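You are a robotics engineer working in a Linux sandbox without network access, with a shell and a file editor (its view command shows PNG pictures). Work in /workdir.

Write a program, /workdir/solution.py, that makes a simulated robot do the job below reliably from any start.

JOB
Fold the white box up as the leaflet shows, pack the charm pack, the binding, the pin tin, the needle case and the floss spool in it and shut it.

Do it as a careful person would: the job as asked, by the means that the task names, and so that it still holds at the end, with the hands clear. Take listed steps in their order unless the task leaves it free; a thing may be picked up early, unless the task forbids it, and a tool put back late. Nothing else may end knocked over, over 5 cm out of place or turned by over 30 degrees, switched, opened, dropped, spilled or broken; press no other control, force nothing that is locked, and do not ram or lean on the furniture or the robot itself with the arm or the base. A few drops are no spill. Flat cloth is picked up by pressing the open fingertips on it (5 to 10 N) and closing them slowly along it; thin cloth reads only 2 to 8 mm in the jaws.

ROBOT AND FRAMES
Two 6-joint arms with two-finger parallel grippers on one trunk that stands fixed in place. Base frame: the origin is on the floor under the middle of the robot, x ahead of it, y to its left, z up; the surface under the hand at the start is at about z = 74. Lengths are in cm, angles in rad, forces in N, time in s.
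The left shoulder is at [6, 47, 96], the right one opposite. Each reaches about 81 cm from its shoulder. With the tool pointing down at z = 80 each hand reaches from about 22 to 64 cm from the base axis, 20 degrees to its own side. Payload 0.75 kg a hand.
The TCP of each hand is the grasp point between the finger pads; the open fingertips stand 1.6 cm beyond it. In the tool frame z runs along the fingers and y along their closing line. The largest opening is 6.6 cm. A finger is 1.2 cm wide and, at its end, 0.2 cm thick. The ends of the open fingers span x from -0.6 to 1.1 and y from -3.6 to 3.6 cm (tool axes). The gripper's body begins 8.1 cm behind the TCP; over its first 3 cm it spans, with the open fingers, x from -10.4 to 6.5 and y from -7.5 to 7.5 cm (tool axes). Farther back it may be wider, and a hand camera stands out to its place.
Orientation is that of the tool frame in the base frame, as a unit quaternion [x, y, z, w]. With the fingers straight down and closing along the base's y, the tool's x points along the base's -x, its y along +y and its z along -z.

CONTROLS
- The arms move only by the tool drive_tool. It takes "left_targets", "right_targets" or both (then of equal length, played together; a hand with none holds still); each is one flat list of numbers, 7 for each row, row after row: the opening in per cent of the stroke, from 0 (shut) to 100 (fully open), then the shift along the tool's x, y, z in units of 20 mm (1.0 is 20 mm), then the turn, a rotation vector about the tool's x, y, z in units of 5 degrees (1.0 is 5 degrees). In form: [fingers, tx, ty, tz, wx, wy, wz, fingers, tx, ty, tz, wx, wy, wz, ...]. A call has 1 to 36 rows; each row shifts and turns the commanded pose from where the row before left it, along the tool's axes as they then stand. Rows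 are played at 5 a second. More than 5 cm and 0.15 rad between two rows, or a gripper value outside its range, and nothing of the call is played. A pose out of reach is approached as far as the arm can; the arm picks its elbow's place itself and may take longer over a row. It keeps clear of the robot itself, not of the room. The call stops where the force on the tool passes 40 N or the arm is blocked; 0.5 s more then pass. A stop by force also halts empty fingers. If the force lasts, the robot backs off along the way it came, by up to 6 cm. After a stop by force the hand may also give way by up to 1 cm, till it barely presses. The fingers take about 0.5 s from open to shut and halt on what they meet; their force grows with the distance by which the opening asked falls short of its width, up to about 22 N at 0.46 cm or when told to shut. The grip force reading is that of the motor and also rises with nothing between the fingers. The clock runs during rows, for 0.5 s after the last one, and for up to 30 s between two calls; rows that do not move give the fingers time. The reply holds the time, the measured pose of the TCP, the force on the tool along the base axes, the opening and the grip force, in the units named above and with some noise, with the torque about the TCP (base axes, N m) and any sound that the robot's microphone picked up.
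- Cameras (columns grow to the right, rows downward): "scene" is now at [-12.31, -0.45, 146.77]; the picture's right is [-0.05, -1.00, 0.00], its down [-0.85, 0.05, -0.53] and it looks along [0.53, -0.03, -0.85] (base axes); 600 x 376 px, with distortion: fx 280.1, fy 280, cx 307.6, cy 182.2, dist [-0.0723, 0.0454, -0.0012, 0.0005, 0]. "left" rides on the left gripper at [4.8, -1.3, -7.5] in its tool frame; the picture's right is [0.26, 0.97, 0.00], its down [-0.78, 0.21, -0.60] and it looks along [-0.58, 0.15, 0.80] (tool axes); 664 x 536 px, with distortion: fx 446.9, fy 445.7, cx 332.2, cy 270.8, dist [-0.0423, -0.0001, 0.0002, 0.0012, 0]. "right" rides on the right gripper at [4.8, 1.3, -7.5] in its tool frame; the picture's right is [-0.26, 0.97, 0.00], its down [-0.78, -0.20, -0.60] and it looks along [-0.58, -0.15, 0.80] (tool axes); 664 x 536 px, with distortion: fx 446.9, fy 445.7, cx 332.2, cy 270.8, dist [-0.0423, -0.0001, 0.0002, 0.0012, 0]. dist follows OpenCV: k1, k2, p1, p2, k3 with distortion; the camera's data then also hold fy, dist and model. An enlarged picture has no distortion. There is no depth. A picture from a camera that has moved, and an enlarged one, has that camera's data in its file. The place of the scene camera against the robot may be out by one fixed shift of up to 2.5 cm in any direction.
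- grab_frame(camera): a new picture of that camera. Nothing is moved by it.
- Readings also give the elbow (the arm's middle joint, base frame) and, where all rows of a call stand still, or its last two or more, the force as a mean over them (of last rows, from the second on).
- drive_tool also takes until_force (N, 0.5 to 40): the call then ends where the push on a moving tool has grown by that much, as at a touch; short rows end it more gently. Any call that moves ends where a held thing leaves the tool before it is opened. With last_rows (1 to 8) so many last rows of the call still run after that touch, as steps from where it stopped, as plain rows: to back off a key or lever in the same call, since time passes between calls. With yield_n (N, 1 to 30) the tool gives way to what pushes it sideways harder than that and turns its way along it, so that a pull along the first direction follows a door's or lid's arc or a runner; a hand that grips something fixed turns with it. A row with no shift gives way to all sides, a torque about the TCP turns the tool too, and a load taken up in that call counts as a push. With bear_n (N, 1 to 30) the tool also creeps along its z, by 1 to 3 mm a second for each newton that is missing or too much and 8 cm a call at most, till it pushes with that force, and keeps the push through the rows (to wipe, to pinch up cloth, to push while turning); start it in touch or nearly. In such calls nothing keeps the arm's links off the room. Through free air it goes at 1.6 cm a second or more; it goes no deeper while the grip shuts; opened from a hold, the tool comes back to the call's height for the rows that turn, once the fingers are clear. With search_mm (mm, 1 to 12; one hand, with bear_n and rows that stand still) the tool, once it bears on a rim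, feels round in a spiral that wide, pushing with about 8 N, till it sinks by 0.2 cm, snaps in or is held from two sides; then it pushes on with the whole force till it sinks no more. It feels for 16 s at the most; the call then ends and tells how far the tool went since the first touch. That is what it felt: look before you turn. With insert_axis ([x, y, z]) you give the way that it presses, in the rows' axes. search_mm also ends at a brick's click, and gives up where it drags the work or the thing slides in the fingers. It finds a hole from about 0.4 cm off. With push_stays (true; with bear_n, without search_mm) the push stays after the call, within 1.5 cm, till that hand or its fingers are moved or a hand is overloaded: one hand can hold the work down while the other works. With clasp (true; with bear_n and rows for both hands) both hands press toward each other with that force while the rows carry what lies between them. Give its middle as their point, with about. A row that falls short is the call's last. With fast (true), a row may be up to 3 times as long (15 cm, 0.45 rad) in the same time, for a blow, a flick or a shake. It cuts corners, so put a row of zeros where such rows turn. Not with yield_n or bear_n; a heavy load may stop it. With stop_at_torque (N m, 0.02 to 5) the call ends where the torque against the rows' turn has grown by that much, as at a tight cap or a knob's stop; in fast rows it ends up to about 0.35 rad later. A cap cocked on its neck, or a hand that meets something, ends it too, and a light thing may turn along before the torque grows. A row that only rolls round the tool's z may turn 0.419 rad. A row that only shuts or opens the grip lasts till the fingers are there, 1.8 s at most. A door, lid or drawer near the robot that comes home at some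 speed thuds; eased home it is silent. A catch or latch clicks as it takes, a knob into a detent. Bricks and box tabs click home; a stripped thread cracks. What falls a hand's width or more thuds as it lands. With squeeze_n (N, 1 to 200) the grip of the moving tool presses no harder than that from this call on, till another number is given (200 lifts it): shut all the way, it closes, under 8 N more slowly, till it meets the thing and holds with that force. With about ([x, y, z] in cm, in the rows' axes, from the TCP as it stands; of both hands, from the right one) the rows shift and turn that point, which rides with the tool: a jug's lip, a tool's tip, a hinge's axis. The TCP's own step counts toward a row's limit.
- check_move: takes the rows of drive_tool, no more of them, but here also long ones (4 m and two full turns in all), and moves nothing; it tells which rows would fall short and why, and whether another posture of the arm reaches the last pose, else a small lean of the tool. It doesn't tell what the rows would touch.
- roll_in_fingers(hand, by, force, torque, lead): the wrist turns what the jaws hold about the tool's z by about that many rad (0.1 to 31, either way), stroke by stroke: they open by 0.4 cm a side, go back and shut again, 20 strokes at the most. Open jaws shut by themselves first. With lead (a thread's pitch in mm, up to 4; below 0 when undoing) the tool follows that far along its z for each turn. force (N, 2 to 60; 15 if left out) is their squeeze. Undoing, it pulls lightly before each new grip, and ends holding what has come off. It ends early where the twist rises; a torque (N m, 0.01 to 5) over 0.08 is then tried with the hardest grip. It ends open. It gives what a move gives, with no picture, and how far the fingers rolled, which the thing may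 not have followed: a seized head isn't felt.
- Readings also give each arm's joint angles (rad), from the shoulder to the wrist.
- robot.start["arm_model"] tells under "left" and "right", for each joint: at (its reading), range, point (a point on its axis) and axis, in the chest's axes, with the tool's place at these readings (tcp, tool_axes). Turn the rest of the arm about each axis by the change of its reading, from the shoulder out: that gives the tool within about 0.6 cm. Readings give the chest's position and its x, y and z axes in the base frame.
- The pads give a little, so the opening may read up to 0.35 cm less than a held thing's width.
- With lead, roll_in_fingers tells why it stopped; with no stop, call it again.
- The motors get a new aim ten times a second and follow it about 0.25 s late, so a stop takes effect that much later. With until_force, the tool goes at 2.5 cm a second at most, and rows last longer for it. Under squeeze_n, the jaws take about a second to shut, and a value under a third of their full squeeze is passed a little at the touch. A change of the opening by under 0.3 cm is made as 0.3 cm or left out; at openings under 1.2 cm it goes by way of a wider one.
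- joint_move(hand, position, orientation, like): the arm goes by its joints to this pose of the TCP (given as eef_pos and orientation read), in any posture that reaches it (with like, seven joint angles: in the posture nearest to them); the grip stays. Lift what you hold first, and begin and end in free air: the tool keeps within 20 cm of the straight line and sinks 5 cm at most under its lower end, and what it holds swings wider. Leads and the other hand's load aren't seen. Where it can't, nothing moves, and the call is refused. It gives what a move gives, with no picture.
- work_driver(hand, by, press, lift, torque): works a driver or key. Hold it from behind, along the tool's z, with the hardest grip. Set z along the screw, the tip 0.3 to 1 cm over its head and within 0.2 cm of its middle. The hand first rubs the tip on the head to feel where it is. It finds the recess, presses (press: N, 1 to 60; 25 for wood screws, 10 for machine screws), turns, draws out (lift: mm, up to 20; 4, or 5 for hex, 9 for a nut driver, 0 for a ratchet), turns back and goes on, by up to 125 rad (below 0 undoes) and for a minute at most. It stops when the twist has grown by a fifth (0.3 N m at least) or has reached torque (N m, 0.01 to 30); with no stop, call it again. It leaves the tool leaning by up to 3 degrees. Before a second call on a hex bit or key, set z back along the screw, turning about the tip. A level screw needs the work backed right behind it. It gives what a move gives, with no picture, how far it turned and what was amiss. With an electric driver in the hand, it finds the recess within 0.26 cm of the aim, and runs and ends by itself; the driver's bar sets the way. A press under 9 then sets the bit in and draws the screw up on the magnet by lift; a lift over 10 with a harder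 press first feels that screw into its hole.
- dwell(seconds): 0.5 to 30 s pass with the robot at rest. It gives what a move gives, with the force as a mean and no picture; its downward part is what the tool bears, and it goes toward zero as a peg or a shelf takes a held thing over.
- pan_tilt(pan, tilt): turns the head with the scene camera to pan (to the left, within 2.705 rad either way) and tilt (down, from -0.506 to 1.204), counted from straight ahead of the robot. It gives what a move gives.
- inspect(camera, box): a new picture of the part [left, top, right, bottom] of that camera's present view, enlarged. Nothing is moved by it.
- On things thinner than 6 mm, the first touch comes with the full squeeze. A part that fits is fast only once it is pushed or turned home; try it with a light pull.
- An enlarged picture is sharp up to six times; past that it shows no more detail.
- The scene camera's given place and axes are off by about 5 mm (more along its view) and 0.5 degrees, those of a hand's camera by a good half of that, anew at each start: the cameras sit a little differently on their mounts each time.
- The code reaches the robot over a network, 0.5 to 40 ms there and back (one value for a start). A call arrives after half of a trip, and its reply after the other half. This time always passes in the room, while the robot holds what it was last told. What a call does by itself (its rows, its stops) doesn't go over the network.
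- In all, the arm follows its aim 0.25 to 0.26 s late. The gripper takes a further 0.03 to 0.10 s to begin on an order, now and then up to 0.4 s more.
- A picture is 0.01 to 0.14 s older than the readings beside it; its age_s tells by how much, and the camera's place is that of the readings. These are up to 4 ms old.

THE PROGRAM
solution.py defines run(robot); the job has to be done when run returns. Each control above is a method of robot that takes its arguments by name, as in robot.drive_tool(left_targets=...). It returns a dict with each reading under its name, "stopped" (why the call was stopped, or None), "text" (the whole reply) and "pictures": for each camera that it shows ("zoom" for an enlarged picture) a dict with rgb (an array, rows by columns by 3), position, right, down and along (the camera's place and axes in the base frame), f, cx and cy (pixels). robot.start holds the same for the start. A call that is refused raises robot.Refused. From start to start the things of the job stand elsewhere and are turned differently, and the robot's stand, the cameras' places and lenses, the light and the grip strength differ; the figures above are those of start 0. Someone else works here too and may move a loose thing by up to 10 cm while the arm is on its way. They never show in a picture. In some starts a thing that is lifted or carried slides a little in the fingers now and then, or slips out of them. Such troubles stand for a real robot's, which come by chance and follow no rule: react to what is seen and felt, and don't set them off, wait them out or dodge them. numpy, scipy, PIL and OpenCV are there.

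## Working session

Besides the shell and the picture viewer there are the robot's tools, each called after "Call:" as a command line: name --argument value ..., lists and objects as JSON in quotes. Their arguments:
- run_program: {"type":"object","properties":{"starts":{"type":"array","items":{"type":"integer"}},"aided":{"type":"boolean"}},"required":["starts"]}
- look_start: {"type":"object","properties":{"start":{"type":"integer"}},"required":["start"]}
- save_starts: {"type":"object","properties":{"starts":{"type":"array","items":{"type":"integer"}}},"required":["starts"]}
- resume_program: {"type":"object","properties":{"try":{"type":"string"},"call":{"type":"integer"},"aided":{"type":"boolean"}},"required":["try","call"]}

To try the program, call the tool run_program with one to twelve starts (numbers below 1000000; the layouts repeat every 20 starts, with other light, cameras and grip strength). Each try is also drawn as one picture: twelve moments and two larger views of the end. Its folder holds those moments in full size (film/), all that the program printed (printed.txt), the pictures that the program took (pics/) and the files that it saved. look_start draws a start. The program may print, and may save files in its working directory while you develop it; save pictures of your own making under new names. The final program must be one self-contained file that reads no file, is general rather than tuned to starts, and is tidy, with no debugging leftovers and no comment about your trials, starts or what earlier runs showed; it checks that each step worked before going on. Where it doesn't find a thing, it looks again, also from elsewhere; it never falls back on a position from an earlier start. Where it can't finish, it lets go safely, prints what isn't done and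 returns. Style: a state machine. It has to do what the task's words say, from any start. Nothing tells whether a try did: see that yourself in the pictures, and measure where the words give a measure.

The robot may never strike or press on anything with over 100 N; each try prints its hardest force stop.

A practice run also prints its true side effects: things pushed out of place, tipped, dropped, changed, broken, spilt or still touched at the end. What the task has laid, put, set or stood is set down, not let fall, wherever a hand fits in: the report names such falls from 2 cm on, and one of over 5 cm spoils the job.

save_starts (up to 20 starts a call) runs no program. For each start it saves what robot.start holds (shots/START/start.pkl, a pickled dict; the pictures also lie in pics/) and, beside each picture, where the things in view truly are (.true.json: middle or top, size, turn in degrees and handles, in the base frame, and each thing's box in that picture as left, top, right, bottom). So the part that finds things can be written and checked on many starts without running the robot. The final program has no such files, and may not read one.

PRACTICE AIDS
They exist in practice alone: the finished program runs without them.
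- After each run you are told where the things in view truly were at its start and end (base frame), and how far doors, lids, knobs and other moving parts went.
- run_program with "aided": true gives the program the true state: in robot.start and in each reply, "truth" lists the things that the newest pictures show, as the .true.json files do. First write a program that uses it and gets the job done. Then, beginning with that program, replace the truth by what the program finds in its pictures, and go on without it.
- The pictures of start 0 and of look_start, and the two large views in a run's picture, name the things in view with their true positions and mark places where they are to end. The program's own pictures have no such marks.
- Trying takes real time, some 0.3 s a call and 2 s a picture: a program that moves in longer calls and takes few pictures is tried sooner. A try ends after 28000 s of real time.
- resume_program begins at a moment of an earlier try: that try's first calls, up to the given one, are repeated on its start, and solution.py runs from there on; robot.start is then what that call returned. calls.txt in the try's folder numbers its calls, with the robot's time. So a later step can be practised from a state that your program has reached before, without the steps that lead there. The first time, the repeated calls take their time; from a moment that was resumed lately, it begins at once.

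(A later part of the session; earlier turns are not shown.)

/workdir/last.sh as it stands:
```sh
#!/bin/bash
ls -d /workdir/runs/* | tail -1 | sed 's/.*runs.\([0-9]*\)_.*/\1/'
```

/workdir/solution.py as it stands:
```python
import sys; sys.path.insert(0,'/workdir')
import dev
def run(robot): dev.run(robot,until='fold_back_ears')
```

```bash
cd /workdir; python3 show.py 072_start1 60 67; python3 show.py 072_start3 39 42;  python3 show.py 072_start3 51 53; python3 show.py 072_start3 224 246; python3 show.py 072_start3 347 351; grep -h STOP runs/072*/log.txt | cut -c60-
```

```text
##### 072_start1
[60] set_down l p=[-10.8 0.1 0.2] e=[-0.3 0. 0.1] F=[-8 1 23] w=5.15 g=12 | box[43.4 22.2 -9.8] Ls=32 
[61] set_down l p=[-10.8 0.1 0.2] e=[-0.5 0. 0.1] F=[-11 1 17] w=4.88 g=11 | 
[62] squeeze l p=[-9.9 0.1 0.7] e=[-0.1 -0. 0.] F=[-12 2 18] w=3.98 g=2 | box[44.2 22. -10.1] Ls=55 
[63] squeeze l p=[-9.3 0.1 1.2] e=[-0. -0. 0.2] F=[-17 4 25] w=4.0 g=15 | box[45.4 21.8 -9.8] Ls=54 
[64] squeeze l p=[-8.9 0.1 1.7] e=[0.1 -0. 0.3] F=[-16 2 24] w=3.93 g=13 | Ls=68 
[65] squeeze l p=[-8.8 0.1 1.7] e=[0.1 0. 0.4] F=[-15 2 25] w=3.84 g=14 | 
[66] let_go l p=[-8.8 0.1 1.8] e=[1.6 -0. -0.4] F=[0 -1 1] w=4.37 g=0 STOP in row 2 (left hand): the force on the tool passed its limit at 40 N (the readings | box[45.6 2
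[67] let_go l p=[-10.9 0.3 0.5] e=[0.1 0.2 0.1] F=[7 -3 -3] w=6.6 g=0 | box[45.3 22. -9.8] Ls=34 
##### 072_start3
[39] set_down l p=[-11.3 -0.4 0.3] e=[0.1 -0.4 0.4] F=[-2 5 13] w=6.6 g=0 | 
[40] set_down l p=[-11.1 -0.3 0.1] e=[-0.2 -0. 0.] F=[-1 1 11] w=5.82 g=7 | 
[41] set_down l p=[-11.1 -0.3 0.1] e=[-0.2 -0. 0.] F=[-2 4 22] w=5.82 g=7 | 
[42] roll_edge l p=[-8.4 0.1 1.] e=[1.6 0.4 -1.1] F=[3 -4 2] w=5.2 g=0 STOP in row 12 (left hand): the force on the tool passed its limit at 40 N (the reading | box[44.7 
##### 072_start3
[51] set_down l p=[-10.9 0. 0.1] e=[-0. 0. 0.] F=[-2 4 19] w=5.8 g=6 | 
[52] set_down l p=[-10.9 0. 0.1] e=[-0.1 0. 0.] F=[-2 4 23] w=5.8 g=7 | 
[53] roll_edge l p=[-8.7 0.5 0.9] e=[1.3 0.5 -1.2] F=[3 -4 3] w=5.8 g=0 STOP in row 11 (left hand): the force on the tool passed its limit at 40 N (the reading | box[45.9
##### 072_start3
[224] set_down l p=[7.5 0. 1.3] e=[-0.1 0. 0.1] F=[10 -6 -5] w=6.6 g=0 | 
[225] set_down l p=[7.5 -0.1 0.3] e=[-0. -0.1 0.4] F=[-2 1 12] w=6.6 g=0 | 
[226] set_down l p=[7. -0.1 0.2] e=[-0.1 0.1 0.1] F=[9 -6 4] w=5.24 g=0 | Rs=81 
[227] set_down l p=[6.9 -0. 0.2] e=[0.1 0.1 0.1] F=[9 -5 6] w=5.22 g=0 | 
[228] set_down l p=[6.9 -0. 0.2] e=[0.1 0.1 0.1] F=[6 -3 8] w=5.22 g=0 | 
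[229] set_down l p=[6.9 -0. 0.2] e=[0.1 0.1 0.1] F=[7 -3 8] w=5.22 g=0 | 
[230] squeeze l p=[5.9 0.3 0.7] e=[-0.6 0.4 -0.] F=[9 -3 10] w=4.46 g=4 | box[37.3 21.2 -1.1] Rs=102 
[231] squeeze l p=[5.3 0.4 1.1] e=[-0.6 0.5 0.] F=[8 -3 10] w=3.52 g=2 | box[36.8 21.3 -0.6] Rs=117 
[232] squeeze l p=[5. 0.4 1.2] e=[-0.4 0.5 0.] F=[3 3 22] w=2.85 g=0 | box[36.5 21.3 -0.6] Rs=126 
[233] press_over l p=[3.1 0.4 0.5] e=[-1.8 0.6 -1.1] F=[-4 4 5] w=2.97 g=1 | box[33.6 21.7 -1.8] Rs=95 
[234] press_over l p=[3. 0.4 0.5] e=[-2. 0.5 -1.2] F=[-6 4 3] w=2.97 g=0 | box[33.4 21.7 -1.8] Rs=89 
[235] press_over l p=[2.9 0.3 0.5] e=[-2.2 0.5 -1.3] F=[-5 3 2] w=2.92 g=0 | box[32.8 21.7 -2.4] Rs=83 
[236] press_over l p=[2.9 0.4 0.4] e=[-2.3 0.5 -1.4] F=[-4 2 0] w=2.92 g=0 | 
[237] press_over l p=[3. 0.4 0.5] e=[-2.2 0.5 -1.4] F=[0 0 -2] w=2.92 g=0 | box[32.6 21.7 -2.9] Rs=80 
[238] press_over l p=[3. 0.4 0.6] e=[-2.3 0.5 -1.5] F=[-2 1 -4] w=2.92 g=0 | 
[239] press_over l p=[3. 0.3 0.6] e=[-2.3 0.5 -1.5] F=[-4 2 -1] w=2.92 g=0 | Rs=79 
[240] press_over l p=[3. 0.3 0.7] e=[-2.4 0.5 -1.6] F=[0 1 -3] w=2.92 g=0 | 
[241] press_over l p=[3.1 0.3 0.7] e=[-2.4 0.5 -1.6] F=[-3 1 -2] w=2.92 g=0 | Rs=78 
[242] press_over l p=[3.1 0.3 0.7] e=[-2.5 0.5 -1.6] F=[-3 1 -4] w=2.92 g=0 | 
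 # bent 170 first 147 radius 3.2
[243] press_over l p=[4.6 0. 1.2] e=[-0.9 0.2 -0.2] F=[-3 4 18] w=2.85 g=0 | box[33.4 21.2 -2.9] Rs=94 
[244] let_go l p=[5.7 0.1 2.1] e=[-0.6 0.1 0.1] F=[-3 2 4] w=6.51 g=0 | box[32.9 21.3 -3.4] Rs=77 
[245] let_go l p=[6.6 -0.3 0.7] e=[-0.2 -0.2 0.3] F=[-7 5 2] w=6.6 g=0 | 
[246] lift_off l p=[6.5 -0.3 7.6] e=[-0. -0.1 0.1] F=[-1 2 -5] w=6.6 g=0 | 
##### 072_start3
[347] set_down l p=[-0. -16.8 0.1] e=[0. -0. 0.] F=[7 -10 13] w=5.52 g=7 | Wt=1 
[348] set_down l p=[-0. -16.8 0.1] e=[0. 0. 0.] F=[-1 2 21] w=5.52 g=7 | 
[349] roll_edge l p=[-0.1 -14.8 1.8] e=[-0. 1.2 -0.1] F=[-2 -2 33] w=4.71 g=12 | box[36.8 21.7 -9.3] Wt=7 Iw=38 
[350] let_go l p=[-0.1 -15. 2.] e=[-0. 1.7 -0.1] F=[-1 3 2] w=5.13 g=0 STOP in row 2 (left hand): the force on the tool passed its limit at 41 N (the readings | Wt=1 Iw=1
[351] let_go l p=[0.5 -16.8 0.4] e=[0.5 0.6 -0.] F=[-5 11 5] w=6.6 g=0 | box[36.8 21.4 -9.6] 
 0 -1  1] w=4.37 g=0 STOP in row 2 (left hand): the force on the tool passed its limit at 40 N (the readings | box[45.6 21.7 -9.8] Ls=59 
F=[ 3 -4  2] w=5.2 g=0 STOP in row 12 (left hand): the force on the tool passed its limit at 40 N (the reading | box[44.7 23.2 17. ] Ls=4 
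F=[ 3 -4  3] w=5.8 g=0 STOP in row 11 (left hand): the force on the tool passed its limit at 40 N (the reading | box[45.9 23.8 14.8] 
 F=[-1  3  2] w=5.13 g=0 STOP in row 2 (left hand): the force on the tool passed its limit at 41 N (the readings | Wt=1 Iw=13 
```

```bash
cd /workdir; sed -i "s/until='fold_back_ears'//" solution.py; sed -i 's/robot,)/robot)/' solution.py; cat solution.py
```

```text
import sys; sys.path.insert(0,'/workdir')
import dev
def run(robot): dev.run(robot)
```

Call:
resume_program --try "072_start1" --call 336 --aided true

```text
start 1: the program ran to its end; ended at 1057 s after 267 calls; force stops 3, the hardest at 40 N; side effects: none; picture: runs/073_start1/film.png
truly, at the start (base frame, cm): white box middle [42.2, 22.7, 74.1], turned -7.0 degrees; charm pack middle [52.3, -8.2, 75.7], turned -91.0 degrees; white box inside top [42.3, 22.9, 74.3], turned -7.0 degrees; binding middle [46.7, -15.3, 75.9], turned -95.0 degrees; pin tin middle [42.4, -6.9, 75.7], turned -95.0 degrees; needle case middle [33.3, -7.7, 75.6], turned -101.0 degrees; floss spool middle [37.2, -15.0, 76.0], turned -95.0 degrees; kit box parts board middle [43.0, -11.0, 74.4], turned -95.0 degrees; white box left front ear middle [29.3, 11.9, 74.1], turned to -0.0 degrees (shut 90.0, open 0.0); white box left side middle [30.8, 24.1, 74.1], turned to 0.0 degrees (shut 90.0, open 0.0); white box front wall middle [40.8, 10.7, 74.1], turned to -0.0 degrees (shut 90.0, open 0.0); white box wall top middle [40.5, 8.0, 74.1], turned to -0.0 degrees (shut 90.0, open 0.0); white box inner wall middle [40.2, 5.3, 74.1], turned to 0.0 degrees (shut 90.0, open 0.0); white box left back ear middle [32.2, 36.0, 74.1], turned to 0.0 degrees (shut 90.0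, open 0.0); white box right front ear middle [52.3, 9.2, 74.1], turned to -0.0 degrees (shut 90.0, open 0.0); white box right side middle [53.7, 21.3, 74.1], turned to 0.0 degrees (shut 90.0, open 0.0)
truly, at the end (base frame, cm): white box middle [35.3, 13.7, 74.1], turned 13.0 degrees; charm pack middle [52.3, -8.2, 75.7], turned -91.0 degrees; white box inside top [35.3, 13.8, 74.3], turned 13.0 degrees; binding middle [46.7, -15.3, 75.9], turned -95.0 degrees; pin tin middle [42.4, -6.9, 75.7], turned -95.0 degrees; needle case middle [33.3, -7.7, 75.6], turned -101.0 degrees; floss spool middle [37.2, -15.0, 76.0], turned -95.0 degrees; white box right back ear middle [39.5, 24.5, 76.5], turned to 84.5 degrees (shut 90.0, open 0.0); white box right lid wing middle [38.3, 38.9, 76.0], turned to 93.9 degrees (shut 90.0, open 0.0); white box left back ear middle [26.9, 21.5, 76.6], turned to 84.6 degrees (shut 90.0, open 0.0); white box lid middle [30.0, 36.7, 74.1], turned to -0.0 degrees (shut 90.0, open 0.0); white box back wall middle [32.6, 25.4, 74.1], turned to 0.0 degrees (shut 90.0, open 0.0); white box left lid wing middle [21.7, 35.1, 76.0], turned to 99.3 degrees (shut 90.0, open 0.0); white box lid flap middle [27.8, 46.0, 76.1], turned to 78.4 degrees (shut 90.0, open 0.0); white box right side middle [44.2, 15.7, 76.6], turned to 90.1 degrees (shut 90.0, open 0.0); kit box parts board middle [43.0, -11.0, 74.4], turned -95.0 degrees
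truly, parts that move: white box left front ear turns from 90 (shut) to 0 (open) degrees: -0 at the start, -44.6 to 148.9 on the way, 89.6 at the end; white box left side turns from 90 (shut) to 0 (open) degrees: 0 at the start, 0 to 152.2 on the way, 89.7 at the end; white box front wall turns from 90 (shut) to 0 (open) degrees: -0 at the start, -7.5 to 90.7 on the way, 89.5 at the end; white box wall top turns from 90 (shut) to 0 (open) degrees: -0 at the start, -0.2 to 98.1 on the way, 80.2 at the end; white box inner wall turns from 90 (shut) to 0 (open) degrees: 0 at the start, -0.1 to 109.4 on the way, 98.9 at the end; white box left back ear turns from 90 (shut) to 0 (open) degrees: 0 at the start, -45.1 to 145.6 on the way, 84.6 at the end; white box right front ear turns from 90 (shut) to 0 (open) degrees: -0 at the start, -16.2 to 148.7 on the way, 89.6 at the end; white box right side turns from 90 (shut) to 0 (open) degrees: 0 at the start, 0 to 143.4 on the way, 90.1 at the end
resumed (np.float64(0.002), -72, '072_start1', 336)
None 603 [35.3 13.7 13. ] LF=90 Ls=90 Fw=90 Wt=80 Iw=99 LB=85 RF=90 Rs=90 LW=99 RB=84 RW=94 Tk=78
```

```bash
cd /workdir; python3 show.py $(./last.sh)
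```

```text
##### 073_start1
fold_back_ears: @336 mv Fw90(+1) Iw100(+0) LB-22(-1) LF89(-2) Ls90(+0) RB-6(+0) RF89(-2) Rs89(+0) LB86(+0)^146 @365 RB85(+0)^146 @386
fold_lid_flaps: @386 !393F RB85(+4) Tk9(-10) @398 mv Rs91(+0) Tk9(-2) Tk17(+0)^50 @417 Tk37(+1)^78 @430 mv Tk79(+1)^133 @451 !460F LW10(-2) @465 LW25(-2)^54 @477 LW41(-2)^87 @487 LW93(-34)^156 @501 [bent 164 first 153 radius 2.6] LW99(-1)^168 @524 mv RW11(+2) @545 RW32(+0)^70 E0.1,-0.3,-0.3 @557 RW59(+3)^103 @576 [bent 155 first 147 radius 2.5] RW94(+0)^166 @603
== END None 603
```

```bash
cd /workdir; sed -n '244,295p' fold.py; for r in 056 057 058 059; do echo "--- $r"; cat runs/${r}_start0/solution.py | grep -v "^import\|^from\|^$"; cat runs/${r}_start0/printed.txt | cut -c1-150 | tail -22; done
```

```text
def pick(b,H,hinge,out):
    m={f:roll_margin(b,H,[straddle(hinge,out,l,5,f) for l in (-5,10,25,45)]) for f in (1,-1)}
    return max(m,key=m.get)
def lid_ray(t): return np.array([0,cosd(t),sind(t)])
def lid_point(t,rho,off=0,a=None):
    if a is None: a=np.interp(t,[0,20,70,126,170,180],[0,12,39,66,85,90])
    return np.array([0,9.66,0.15])+4.8*lid_ray(a)+rho*lid_ray(t)+off*lid_ray(t+90)
def hold_front(b,H,u=-6.5,lean=40):
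    p=np.array([u,-9.3,3.0]); R=frame(V,[sind(lean),0,-cosd(lean)])
    if R[2,0]>0: R=R@rot('z',180)
    H.fly((p-6*R[:,2]+2*UP,R,3.5),squeeze_n=200); H.settle((p,R,3.5)); H.go([(p,R,2),(p,R,0),(p,R,0),(p,R,0)],'hold')
def let_go(b,H):
    p,R=H.pose(); H.fly([(p,R,2),(p,R,3),(p,R,3),(p-7*R[:,2],R,3)])
def lift_lid(b,H,flip,top=50):
    def P(t,w):
        l=max(0,t-12)*0.9; return lid_point(t,18.2,2.4),frame(flip*lid_ray(l),lid_ray(l-90)),w
    p,R,w=P(0,3.5); H.fly((p+7*UP,R,w),squeeze_n=200); H.settle((p,R,w)); H.go([P(0,w) for w in (1.5,0,0,0)],'tuck')
    H.go([P(t,0) for t in np.linspace(0,top,14)[1:]],'lift'); b.call('dwell',seconds=3)
    H.go([P(t,0) for t in np.linspace(top,20,8)[1:]],'down')
    p,R,w=P(20,4); H.fly([(p,R,w)]*3+[(p-6*R[:,2],R,w)],'off')
def rear_at(tip,l,flip,w=6.6):
    y=lid_ray(-l); return tip-y*w/2,frame(flip*y,lid_ray(-90-l)),w
def lid_pose(t,flip,off=0,a=None):
    l=np.interp(t,[50,120,170],[40,25,0])
    tip=lid_point(t,18.14,-0.15-off,a)-2.5*lid_ray(max(t,50))
    return rear_at(tip,l,flip)
def bw(b):
    c,yaw=b.boxpose(); d=rot('z',yaw).T@(np.array(b.T['white box lid']['pivot'])-c)
    b.ang['Bw']=np.degrees(np.arctan2(d[2]-0.15,d[1]-9.66)); return round(b.ang['Bw'])
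def ridge_pose(t,flip,w=3.0,up=0,back=0):
    l=np.interp(t,[120,170],[20,-20]); C=lid_point(t,18.29,-0.15,min(90,t-30))+back*V+up*UP
    tip=C-1.9*lid_ray(t)
    return rear_at(tip,l,flip,w)
def lift_by_wing(b,H,top=55,s=-1,th=100):
    a=-s*U*(-cosd(th))+UP*sind(th); n=np.cross(V,a)
    def P(t,w,f):
        Q=rot('x',t*0.6); p=lid_point(t,14.0,2.4*sind(th))+U*(s*8.58+2.4*a[0])
        return p,Q@frame(f*n,-a),w
    f=max((1,-1),key=lambda f:roll_margin(b,H,[P(0,0,f),P(top,0,f)]))
    p,R,w=P(0,3.0,f); H.fly((p-7*R[:,2],R,w),squeeze_n=12); H.settle((p,R,w)); H.go([P(0,w,f) for w in (1.5,0,0,0,0)],'wing')
    H.go([P(t,0,f) for t in np.linspace(0,top,14)[1:]],'lift'); b.call('dwell',seconds=3)
    H.go([P(t,0,f) for t in np.linspace(top,25,8)[1:]],'down')
    p,R,w=P(25,3,f); H.fly([(p,R,w)]*3+[(p-6*R[:,2],R,w)],'off',squeeze_n=200)
def lid_at(a,l,rho,off=-0.15):
    return np.array([0,9.66,0.15])+4.8*lid_ray(a)+rho*lid_ray(a+l)+off*lid_ray(a+l+90)
def front_at(tip,l,flip,w=6.6):
    y=lid_ray(-l); return tip+y*w/2,frame(flip*y,lid_ray(-90-l)),w
--- 056
def run(robot):
    b=Rig(robot,resume=694); L,R=b.L,b.R; b.look(55,(0,15,0)); b.rebox()
    def show(t):
        b.look(45,(0,3,5)); print(t,L.pose()[0].round(1),L.F.round(),L.w,'Bw',bw(b),b.truth())
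    f=pick(b,L,(0,32.6,0),V)
    for t in (170,160,150): L.go([ridge_pose(x,f,4) for x in (t+6,t+3,t)]); show(t)
    b.rebox()
    Q=frame(U,[0,sind(35),-cosd(35)])
    if Q[1,0]<0: Q=Q@rot('z',180)
    print(roll_margin(b,R,[((7,-9.3,5.3),Q)]))
    p=np.array([7.5,-9.35,5.2])
    R.fly((p+[0,-8,7],Q,0)); R.settle((p+[0,0,1],Q,0)); R.go([(p,Q,0),(p,Q,0,-12*UP)],'pin',step=0.5); show('pinned')
    print('MARK',b.n)
    for t in (155,160,163): L.go([ridge_pose(x,f,4) for x in (t-2,t)]); show(t)
    w=4
    while b.ang['Tk']<99 and w>0.5:
        w-=0.35; L.go(ridge_pose(163,f,w)); show(w)
    for t in (166,169,172,175):
        r=L.go([ridge_pose(x,f,w) for x in (t-1.5,t)]); show(t)
        if r['stopped'] or L.F[2]>14: return
    print('MARK',b.n)
    p,Q=R.pose(); R.fly([(p+0.5*UP,Q),(p+[0,-10,6],Q)])
    for t in (175,178,180): L.go(ridge_pose(t,f,5)); show(t)
    p,Q,w=ridge_pose(180,f,5); L.go([(p,Q,w,-10*UP)]*5,'press'); b.call('dwell',seconds=10); show('pressed')
    print('MARK',b.n)
    L.go((p+0.5*UP,Q,w)); show('ease'); L.fly((p+4*UP,Q,w)); show('off'); b.rebox()
    b.call('dwell',seconds=20); show('later')
2.2499999999999996 [-1.3 -7.   7.3] [ 5. -8. -2.] 2.31 Bw 86 box[-0.4  0.7  0.1] yaw0 tilt0 Lid=83
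1.8999999999999995 [-1.3 -6.9  7.2] [  7. -11.  -3.] 1.91 Bw 86 box[-0.4  1.   0.1] yaw0 tilt0 Lid=84
1.5499999999999994 [-1.3 -6.7  7.2] [  7. -12.  -3.] 1.52 Bw 86 box[-0.4  1.2  0.1] yaw0 tilt0 
1.1999999999999993 [-1.3 -6.6  7.3] [  6. -12.  -3.] 1.22 Bw 86 box[-0.4  1.4  0.1] yaw0 tilt0 
0.8499999999999993 [-1.3 -6.4  7.4] [  7. -12.  -2.] 0.86 Bw 86 box[-0.3  1.7  0.1] yaw0 tilt0 
0.49999999999999933 [-1.3 -6.2  7.4] [ 3. -6. -3.] 0.56 Bw 87 box[-0.4  2.   0.1] yaw0 tilt0 Bw=87
166 [-1.1 -6.4  6.9] [-6.  9.  2.] 0.53 Bw 89 box[-0.3  2.   0.1] yaw0 tilt0 Tk=64 Bw=89
169 [-1.1 -6.7  6.4] [-6. 11.  5.] 0.56 Bw 90 box[-0.2  1.9  0.1] yaw0 tilt0 Tk=59 Bw=90
172 [-1.  -7.1  6. ] [-6.  8.  8.] 0.56 Bw 90 box[-0.2  1.7  0.1] yaw1 tilt0 Tk=53 Lid=85
175 [-0.9 -7.4  5.5] [-4.  8. 13.] 0.56 Bw 90 box[-0.2  1.5  0.1] yaw1 tilt0 Tk=42 Lid=86
MARK 764
   STOP stopped in row 6 (right hand): the force on the tool passed its limit at 40 N (the reading
175 [ -1.5 -10.9   6. ] [-11.  28.   1.] 5.02 Bw 51 box[0.2 1.9 0.1] yaw2 tilt0 Tk=70 Lid=52 Bw=51 LB=87
178 [ -1.4 -11.1   5.7] [-10.  27.   6.] 5.02 Bw 51 box[0.2 1.9 0.1] yaw2 tilt0 
180 [ -1.1 -11.4   5.4] [-4. 16.  8.] 5.02 Bw 51 box[0.2 1.9 0.1] yaw2 tilt0 
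[775] press l p=[ -1.6 -11.9   4.7] e=[-1.58 -2.78  0.41] [-4.7  0.8 -1. ] F=[-9 26 14] w=5.02 g=0.0 | box[0.2 1.9 0.1] yaw2 tilt0 RB=87
pressed [ -1.6 -11.9   4.6] [-6. 21. 13.] 5.02 Bw 51 box[0.2 1.9 0.1] yaw2 tilt0 
MARK 778
ease [ -1.5 -11.5   4.9] [ 6. -1. -3.] 5.02 Bw 51 box[0.2 1.9 0.1] yaw2 tilt0 
off [ -3.  -12.6   8.6] [ 0. -1. -4.] 5.02 Bw 51 box[0.2 1.9 0.1] yaw2 tilt0 
box [32.5 14.4] -5.4 Tk=70 Wt=80 Fw=90 Iw=99 LF=90 Lid=52 Rs=89 LW=101 Ls=89 Bw=51 RW=89 LB=87 RB=87
later [ -3.7 -14.5   9. ] [ 3. -5. -3.] 5.02 Bw 51 
--- 057
def run(robot):
    b=Rig(robot,resume=703); L,R=b.L,b.R; b.look(55,(0,15,0)); b.rebox()
    def show(t):
        b.look(45,(0,3,5)); print(t,L.pose()[0].round(1),L.F.round(),L.w,'R',R.pose()[0].round(1),R.F.round(),'Bw',bw(b),b.truth())
    f=pick(b,L,(0,32.6,0),V)
    p,Q=L.pose(); L.fly([(p+[0,8,4],Q,6.6),(p+[0,18,2],Q,6.6)]); show('rest'); b.rebox()
    Q=frame(U,[0,sind(30),-cosd(30)])
    if Q[1,0]>0: Q=Q@rot('z',180)
    print(roll_margin(b,R,[((0,-9.3,2.3),Q)]))
    p=np.array([0,-10.6,2.5])
    R.fly((p+[0,-2,7],Q,0)); R.settle((p,Q,0),'stop')
    def P(t,off=0):
        a=np.interp(t,[103,130,150,165],[51,76,87,90])
        return front_at(lid_at(a,t-a,4.5,-0.35-off),42,f)
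    p,Ql,w=P(103,1); L.fly((p+[0,4,4],Ql,w)); L.settle((p,Ql,w))
    for a,c in ((103,120),(120,135),(135,145),(145,152),(152,157)):
        L.go([P(t) for t in np.linspace(a,c,5)[1:]]); show(c)
    print('MARK',b.n)
box [33.6 14.2] -6.3 Tk=67 Lid=58 RW=89 LW=101 Wt=80 Iw=99 Fw=90 Rs=89 LF=90 Ls=89 RB=87
rest [ 0.5 16.1 21.3] [ 6. -5.  2.] 6.57 R [ -9.  -30.3  15.1] [-1.  2. -0.] Bw 20 box[-0.   0.3  2.1] yaw0 tilt11 Tk=88 Lid=70 Ls=89 RB=86 LB=87 Bw=2
box [33.6 14.5] -5.9 Tk=88 Lid=70 RW=89 LW=101 Wt=80 Iw=99 Fw=90 Rs=89 LF=90 Ls=89 RB=86 LB=87 Bw=20
2.30472367729333
[711] stop r p=[  0.1 -10.5   2.6] e=[0.1  0.11 0.06] [-0.1 -0.1  0. ] F=[-5 -8  4] w=0.0 g=17.3 | box[0.  0.  2.1] yaw-0 tilt12 
   STOP stopped in row 2 (left hand): the force on the tool passed its limit at 42 N (the readings
   STOP stopped in row 1 (left hand): the force on the tool passed its limit at 46 N (the readings
   STOP stopped in row 5 (left hand): the force on the tool passed its limit at 43 N (the readings
120 [ 2.  16.6  7.7] [1. 2. 4.] 6.6 R [  2.7 -12.6   1.8] [1. 0. 1.] Bw -1 box[ 2.7 -3.5  3. ] yaw3 tilt17 Tk=105 Lid=50 Bw=-1
   STOP stopped in row 4 (left hand): the force on the tool passed its limit at 48 N (the readings
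135 [ 2.4 15.5  7.6] [2. 1. 2.] 6.6 R [  4.3 -13.9   1.4] [ 0. -4.  0.] Bw -1 box[ 3.9 -4.6  2.9] yaw6 tilt16 Lid=50
   STOP stopped in row 4 (left hand): the force on the tool passed its limit at 46 N (the readings
145 [ 2.8 14.8  7.4] [2. 0. 1.] 6.6 R [  5.6 -14.9   1.2] [3. 0. 1.] Bw -1 box[ 4.9 -5.5  2.8] yaw7 tilt16 Tk=102
   STOP stopped in row 4 (left hand): the force on the tool passed its limit at 47 N (the readings
152 [ 3.1 13.8  7.2] [ 3.  1. -0.] 6.6 R [  7.2 -16.2   0.9] [ 3. -0.  1.] Bw -1 box[ 6.1 -6.7  2.6] yaw9 tilt15 Tk=101 Lid=48
   STOP stopped in row 5 (left hand): the force on the tool passed its limit at 46 N (the readings
157 [ 3.4 12.9  6.9] [1. 2. 3.] 6.6 R [  8.3 -17.2   0.8] [3. 3. 0.] Bw -1 box[ 6.9 -7.5  2.5] yaw10 tilt14 Tk=109 Lid=47
MARK 730
--- 058
def run(robot):
    b=Rig(robot,resume=703); L,R=b.L,b.R; b.look(55,(0,15,0)); b.rebox()
    def show(t):
        b.look(45,(0,3,5)); print(t,L.pose()[0].round(1),L.F.round(),L.w,'R',R.pose()[0].round(1),R.F.round(),'Bw',bw(b),b.truth())
    f=pick(b,L,(0,32.6,0),V)
    p,Q=L.pose(); L.fly([(p+[0,1,4],Q,6.6),(p+[0,3,9],Q,6.6),(p+[0,22,8],Q,6.6)]); show('rest'); b.rebox(); print('MARK',b.n)
    if b.T['white box']['tilt']>1: return
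    Q=frame(U,[0,sind(30),-cosd(30)])
    if Q[1,0]>0: Q=Q@rot('z',180)
    print(roll_margin(b,R,[((0,-9.3,2.3),Q)]))
    p=np.array([0,-10.6,2.5])
    R.fly((p+[0,-2,7],Q,0)); R.settle((p,Q,0),'stop')
    def P(t,off=0):
        a=np.interp(t,[103,130,150,165],[51,76,87,90])
        return front_at(lid_at(a,t-a,4.5,-0.35-off),42,f)
    p,Ql,w=P(103,1); L.fly((p+[0,4,4],Ql,w)); L.settle((p,Ql,w))
    for a,c in ((103,120),(120,135),(135,145),(145,152),(152,157)):
        r=L.go([P(t) for t in np.linspace(a,c,5)[1:]]); show(c)
        if r['stopped']: return
    print('MARK',b.n)
box [33.6 14.2] -6.3 Tk=67 Lid=58 RW=89 LW=101 Wt=80 Iw=99 Fw=90 Rs=89 LF=90 Ls=89
rest [ 0.4 20.2 27.1] [ 7. -4.  1.] 6.6 R [ -9.  -30.3  15.1] [-1.  2. -0.] Bw 53 Lid=54 Ls=89 Bw=53
box [33.6 14.2] -6.1 Tk=67 Lid=54 RW=89 LW=101 Wt=80 Iw=99 Fw=90 Rs=89 LF=90 Ls=89 Bw=53
MARK 709
2.2977069805938415
[711] stop r p=[  0.  -10.6   2.6] e=[0.   0.02 0.07] [-0.1  0.1  0. ] F=[-4 -8  4] w=0.0 g=17.2 | 
120 [ 0.2 12.1  6.5] [-4.  2. -1.] 6.6 R [  0.  -10.4   2.6] [-3. -6.  4.] Bw 62 box[ 0.  -0.4  0.1] yaw-0 tilt0 Lid=55 Bw=62 LB=87 RB=87
135 [ 0.3 10.5  6.2] [-7.  6.  7.] 6.6 R [  0.  -10.4   2.5] [-3. -7.  3.] Bw 71 box[ 0.1 -0.4  0.1] yaw-0 tilt0 Lid=58 Bw=71 LB=94 RB=95
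145 [0.4 9.2 5.9] [-6.  4. 10.] 6.6 R [  0.  -10.4   2.5] [-2. -6.  3.] Bw 79 box[ 0.1 -0.4  0.1] yaw-0 tilt0 Bw=79 LB=100 RB=104
152 [0.4 8.5 5.5] [-6.  3.  8.] 6.6 R [  0.  -10.4   2.5] [-2. -5.  2.] Bw 83 box[ 0.1 -0.4  0.1] yaw-0 tilt0 Lid=61 Bw=83 LB=89 RB=106
157 [0.4 8.3 4.9] [-4.  1.  5.] 6.6 R [  0.  -10.4   2.5] [-3. -5.  4.] Bw 84 box[ 0.1 -0.4  0.1] yaw-0 tilt0 Lid=67 Bw=84 RB=89
MARK 728
--- 059
def run(robot):
    b=Rig(robot,resume=728); L,R=b.L,b.R; b.look(55,(0,15,0)); b.rebox()
    R.g=0
    def show(t):
        b.look(45,(0,3,5)); print(t,L.pose()[0].round(1),L.F.round(),L.w,'R',R.pose()[0].round(1),R.F.round(),'Bw',bw(b),b.truth())
    f=pick(b,L,(0,32.6,0),V)
    p,Ql=L.pose(); Qr=R.pose()[1]
    def tuck(r=3.9,off=0):
        a,l,k=bw(b),b.ang['Lid'],b.ang['Tk']
        return lid_at(a,l,18.14,0)+r*lid_ray(a+l+k)+off*lid_ray(a+l+k-90)
    def lower(z):
        nonlocal p
        for i in range(8):
            e=tuck()[2]-z
            if e<0.3: break
            p=p-UP*min(0.25,e/5); L.go((p,Ql,6.6)); show(tuck().round(1))
    lower(6.3)
    g=tuck(2.6,0.15)
    R.fly([(R.pose()[0]-2.5*V,Qr,0),(g-1.5*V,Qr,0)]); R.settle((g-0.5*V,Qr,0))
    for i in range(12):
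        g=g+0.3*V; R.go((g,Qr,0)); show(tuck().round(1))
        if tuck()[1]>-8.4: break
    print('MARK',b.n)
    for i in range(4):
        p=p-UP*0.2; g=g-0.25*UP; L.go((p,Ql,6.6)); R.go((g,Qr,0)); show(tuck().round(1))
        if tuck()[2]<4.6: break
    print('MARK',b.n)
    R.fly([(g-1.5*V,Qr,0),(g-1.5*V+5*UP,Qr,0)]); show('right off')
    q=np.array([0,-7.3,10.]); R.settle((q,Qr,0))
    for z in (7.5,6.5,5.5,5.0,4.6):
        q[2]=z; R.go((q,Qr,0),step=0.7); show(z)
    b.call('dwell',seconds=10)
    L.fly([(p+[0,0.5,0.5],Ql),(p+[0,6,6],Ql)]); show('left off')
    print('MARK',b.n)
    for z in (5.2,5.8,6.6,8,11):
        q[2]=z; R.go((q,Qr,0),step=0.7); show(z)
    b.call('dwell',seconds=20); show('later')
[ 0.  -9.3  5.3] [0.6 9.  3.6] [-4.  7.  6.] 6.57 R [ 1.  -7.9  7.7] [ -5. -21.   5.] Bw 86 box[0.4 0.8 0.1] yaw-0 tilt0 
[ 0.  -9.1  5.6] [0.7 9.1 3.6] [-3.  7.  7.] 6.57 R [ 1.3 -7.8  7.6] [ -7. -24.   6.] Bw 85 box[0.4 0.9 0.1] yaw-0 tilt0 Fw=90 Bw=85 Tk=80
[ 0.  -9.1  5.3] [0.7 9.2 3.6] [-3.  8.  8.] 6.57 R [ 1.5 -7.6  7.6] [ -6. -24.   7.] Bw 86 box[0.5 1.1 0.1] yaw-0 tilt0 Bw=86 Tk=82
[ 0.  -9.   5.3] [0.8 9.3 3.6] [-5.  9.  9.] 6.57 R [ 1.7 -7.5  7.4] [ -6. -26.   6.] Bw 86 box[0.6 1.2 0.1] yaw-0 tilt0 Tk=84
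[ 0.  -8.2  4.1] [0.8 9.2 3.5] [-4.  6.  5.] 6.6 R [ 1.  -6.6  7.4] [ -5. -17.   3.] Bw 84 box[0.7 1.6 0.6] yaw1 tilt3 Fw=90 Bw=84 Lid=86 Tk=92
MARK 783
[ 0.  -8.3  3.8] [0.8 9.2 3.4] [-4.  7.  7.] 6.6 R [ 0.9 -6.6  7.1] [ -5. -16.   4.] Bw 84 box[0.7 1.7 0.8] yaw1 tilt4 Lid=88 Tk=90
MARK 787
right off [0.5 8.6 3.3] [-2.  2.  3.] 6.6 R [ 0.4 -7.5 12. ] [ 2.  0. -5.] Bw 87 box[0.6 1.1 0.1] yaw2 tilt0 Bw=87
7.5 [0.5 8.6 3.3] [-2.  1.  4.] 6.6 R [ 0.2 -7.3  7.5] [1. 1. 4.] Bw 87 box[0.6 1.1 0.1] yaw2 tilt0 
6.5 [0.5 8.6 3.3] [-2. -0.  4.] 6.6 R [ 0.1 -7.3  6.6] [0. 1. 3.] Bw 87 box[0.6 1.1 0.1] yaw2 tilt0 
5.5 [0.5 8.6 3.3] [-2.  2.  3.] 6.6 R [ 0.1 -7.3  5.6] [-0. -2.  5.] Bw 87 box[0.6 1.1 0.1] yaw2 tilt0 Lid=91 Tk=88
5.0 [0.5 8.7 3.3] [-2.  3.  3.] 6.6 R [ 0.2 -7.2  5.6] [-0. -4.  8.] Bw 87 box[0.6 1.2 0.1] yaw1 tilt0 
4.6 [0.6 8.7 3.3] [-1.  3.  4.] 6.6 R [ 0.2 -7.1  5.6] [-3. -6. 13.] Bw 88 box[0.7 1.3 0.1] yaw2 tilt0 Fw=91 Bw=88
left off [ 0.1 14.5  9.3] [ 3. -1. -5.] 6.6 R [ 0.2 -7.   5.6] [-2. -7. 10.] Bw 87 box[0.7 1.3 0.1] yaw1 tilt0 Bw=87
MARK 811
5.2 [ 0.1 14.6  9.3] [ 2. -1. -6.] 6.6 R [ 0.2 -7.1  5.6] [ 0. -1. -0.] Bw 88 box[0.7 1.3 0.2] yaw1 tilt1 Fw=90 Bw=88
5.8 [ 0.1 14.6  9.3] [ 3. -0. -5.] 6.6 R [ 0.  -7.3  5.6] [ 0.  2. -5.] Bw 88 box[0.7 1.2 0.1] yaw1 tilt0 
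6.6 [ 0.1 14.6  9.3] [ 3. -1. -6.] 6.6 R [ 0.1 -7.3  6.1] [-0.  0. -5.] Bw 88 box[0.7 1.2 0.1] yaw1 tilt0 
8 [ 0.1 14.5  9.3] [ 3. -1. -6.] 6.6 R [ 0.1 -7.4  7.6] [ 1.  1. -6.] Bw 88 box[0.7 1.2 0.1] yaw1 tilt0 
11 [ 0.1 14.6  9.4] [ 3. -1. -5.] 6.6 R [ 0.2 -7.3 10.5] [ 1. -1. -6.] Bw 88 box[0.7 1.2 0.1] yaw1 tilt0 
later [ 0.2 14.6  9.5] [ 2. -1. -4.] 6.6 R [ 0.2 -7.1 11.1] [ 2.  4. -4.] Bw 88 box[0.7 1.2 0.1] yaw1 tilt0 
```

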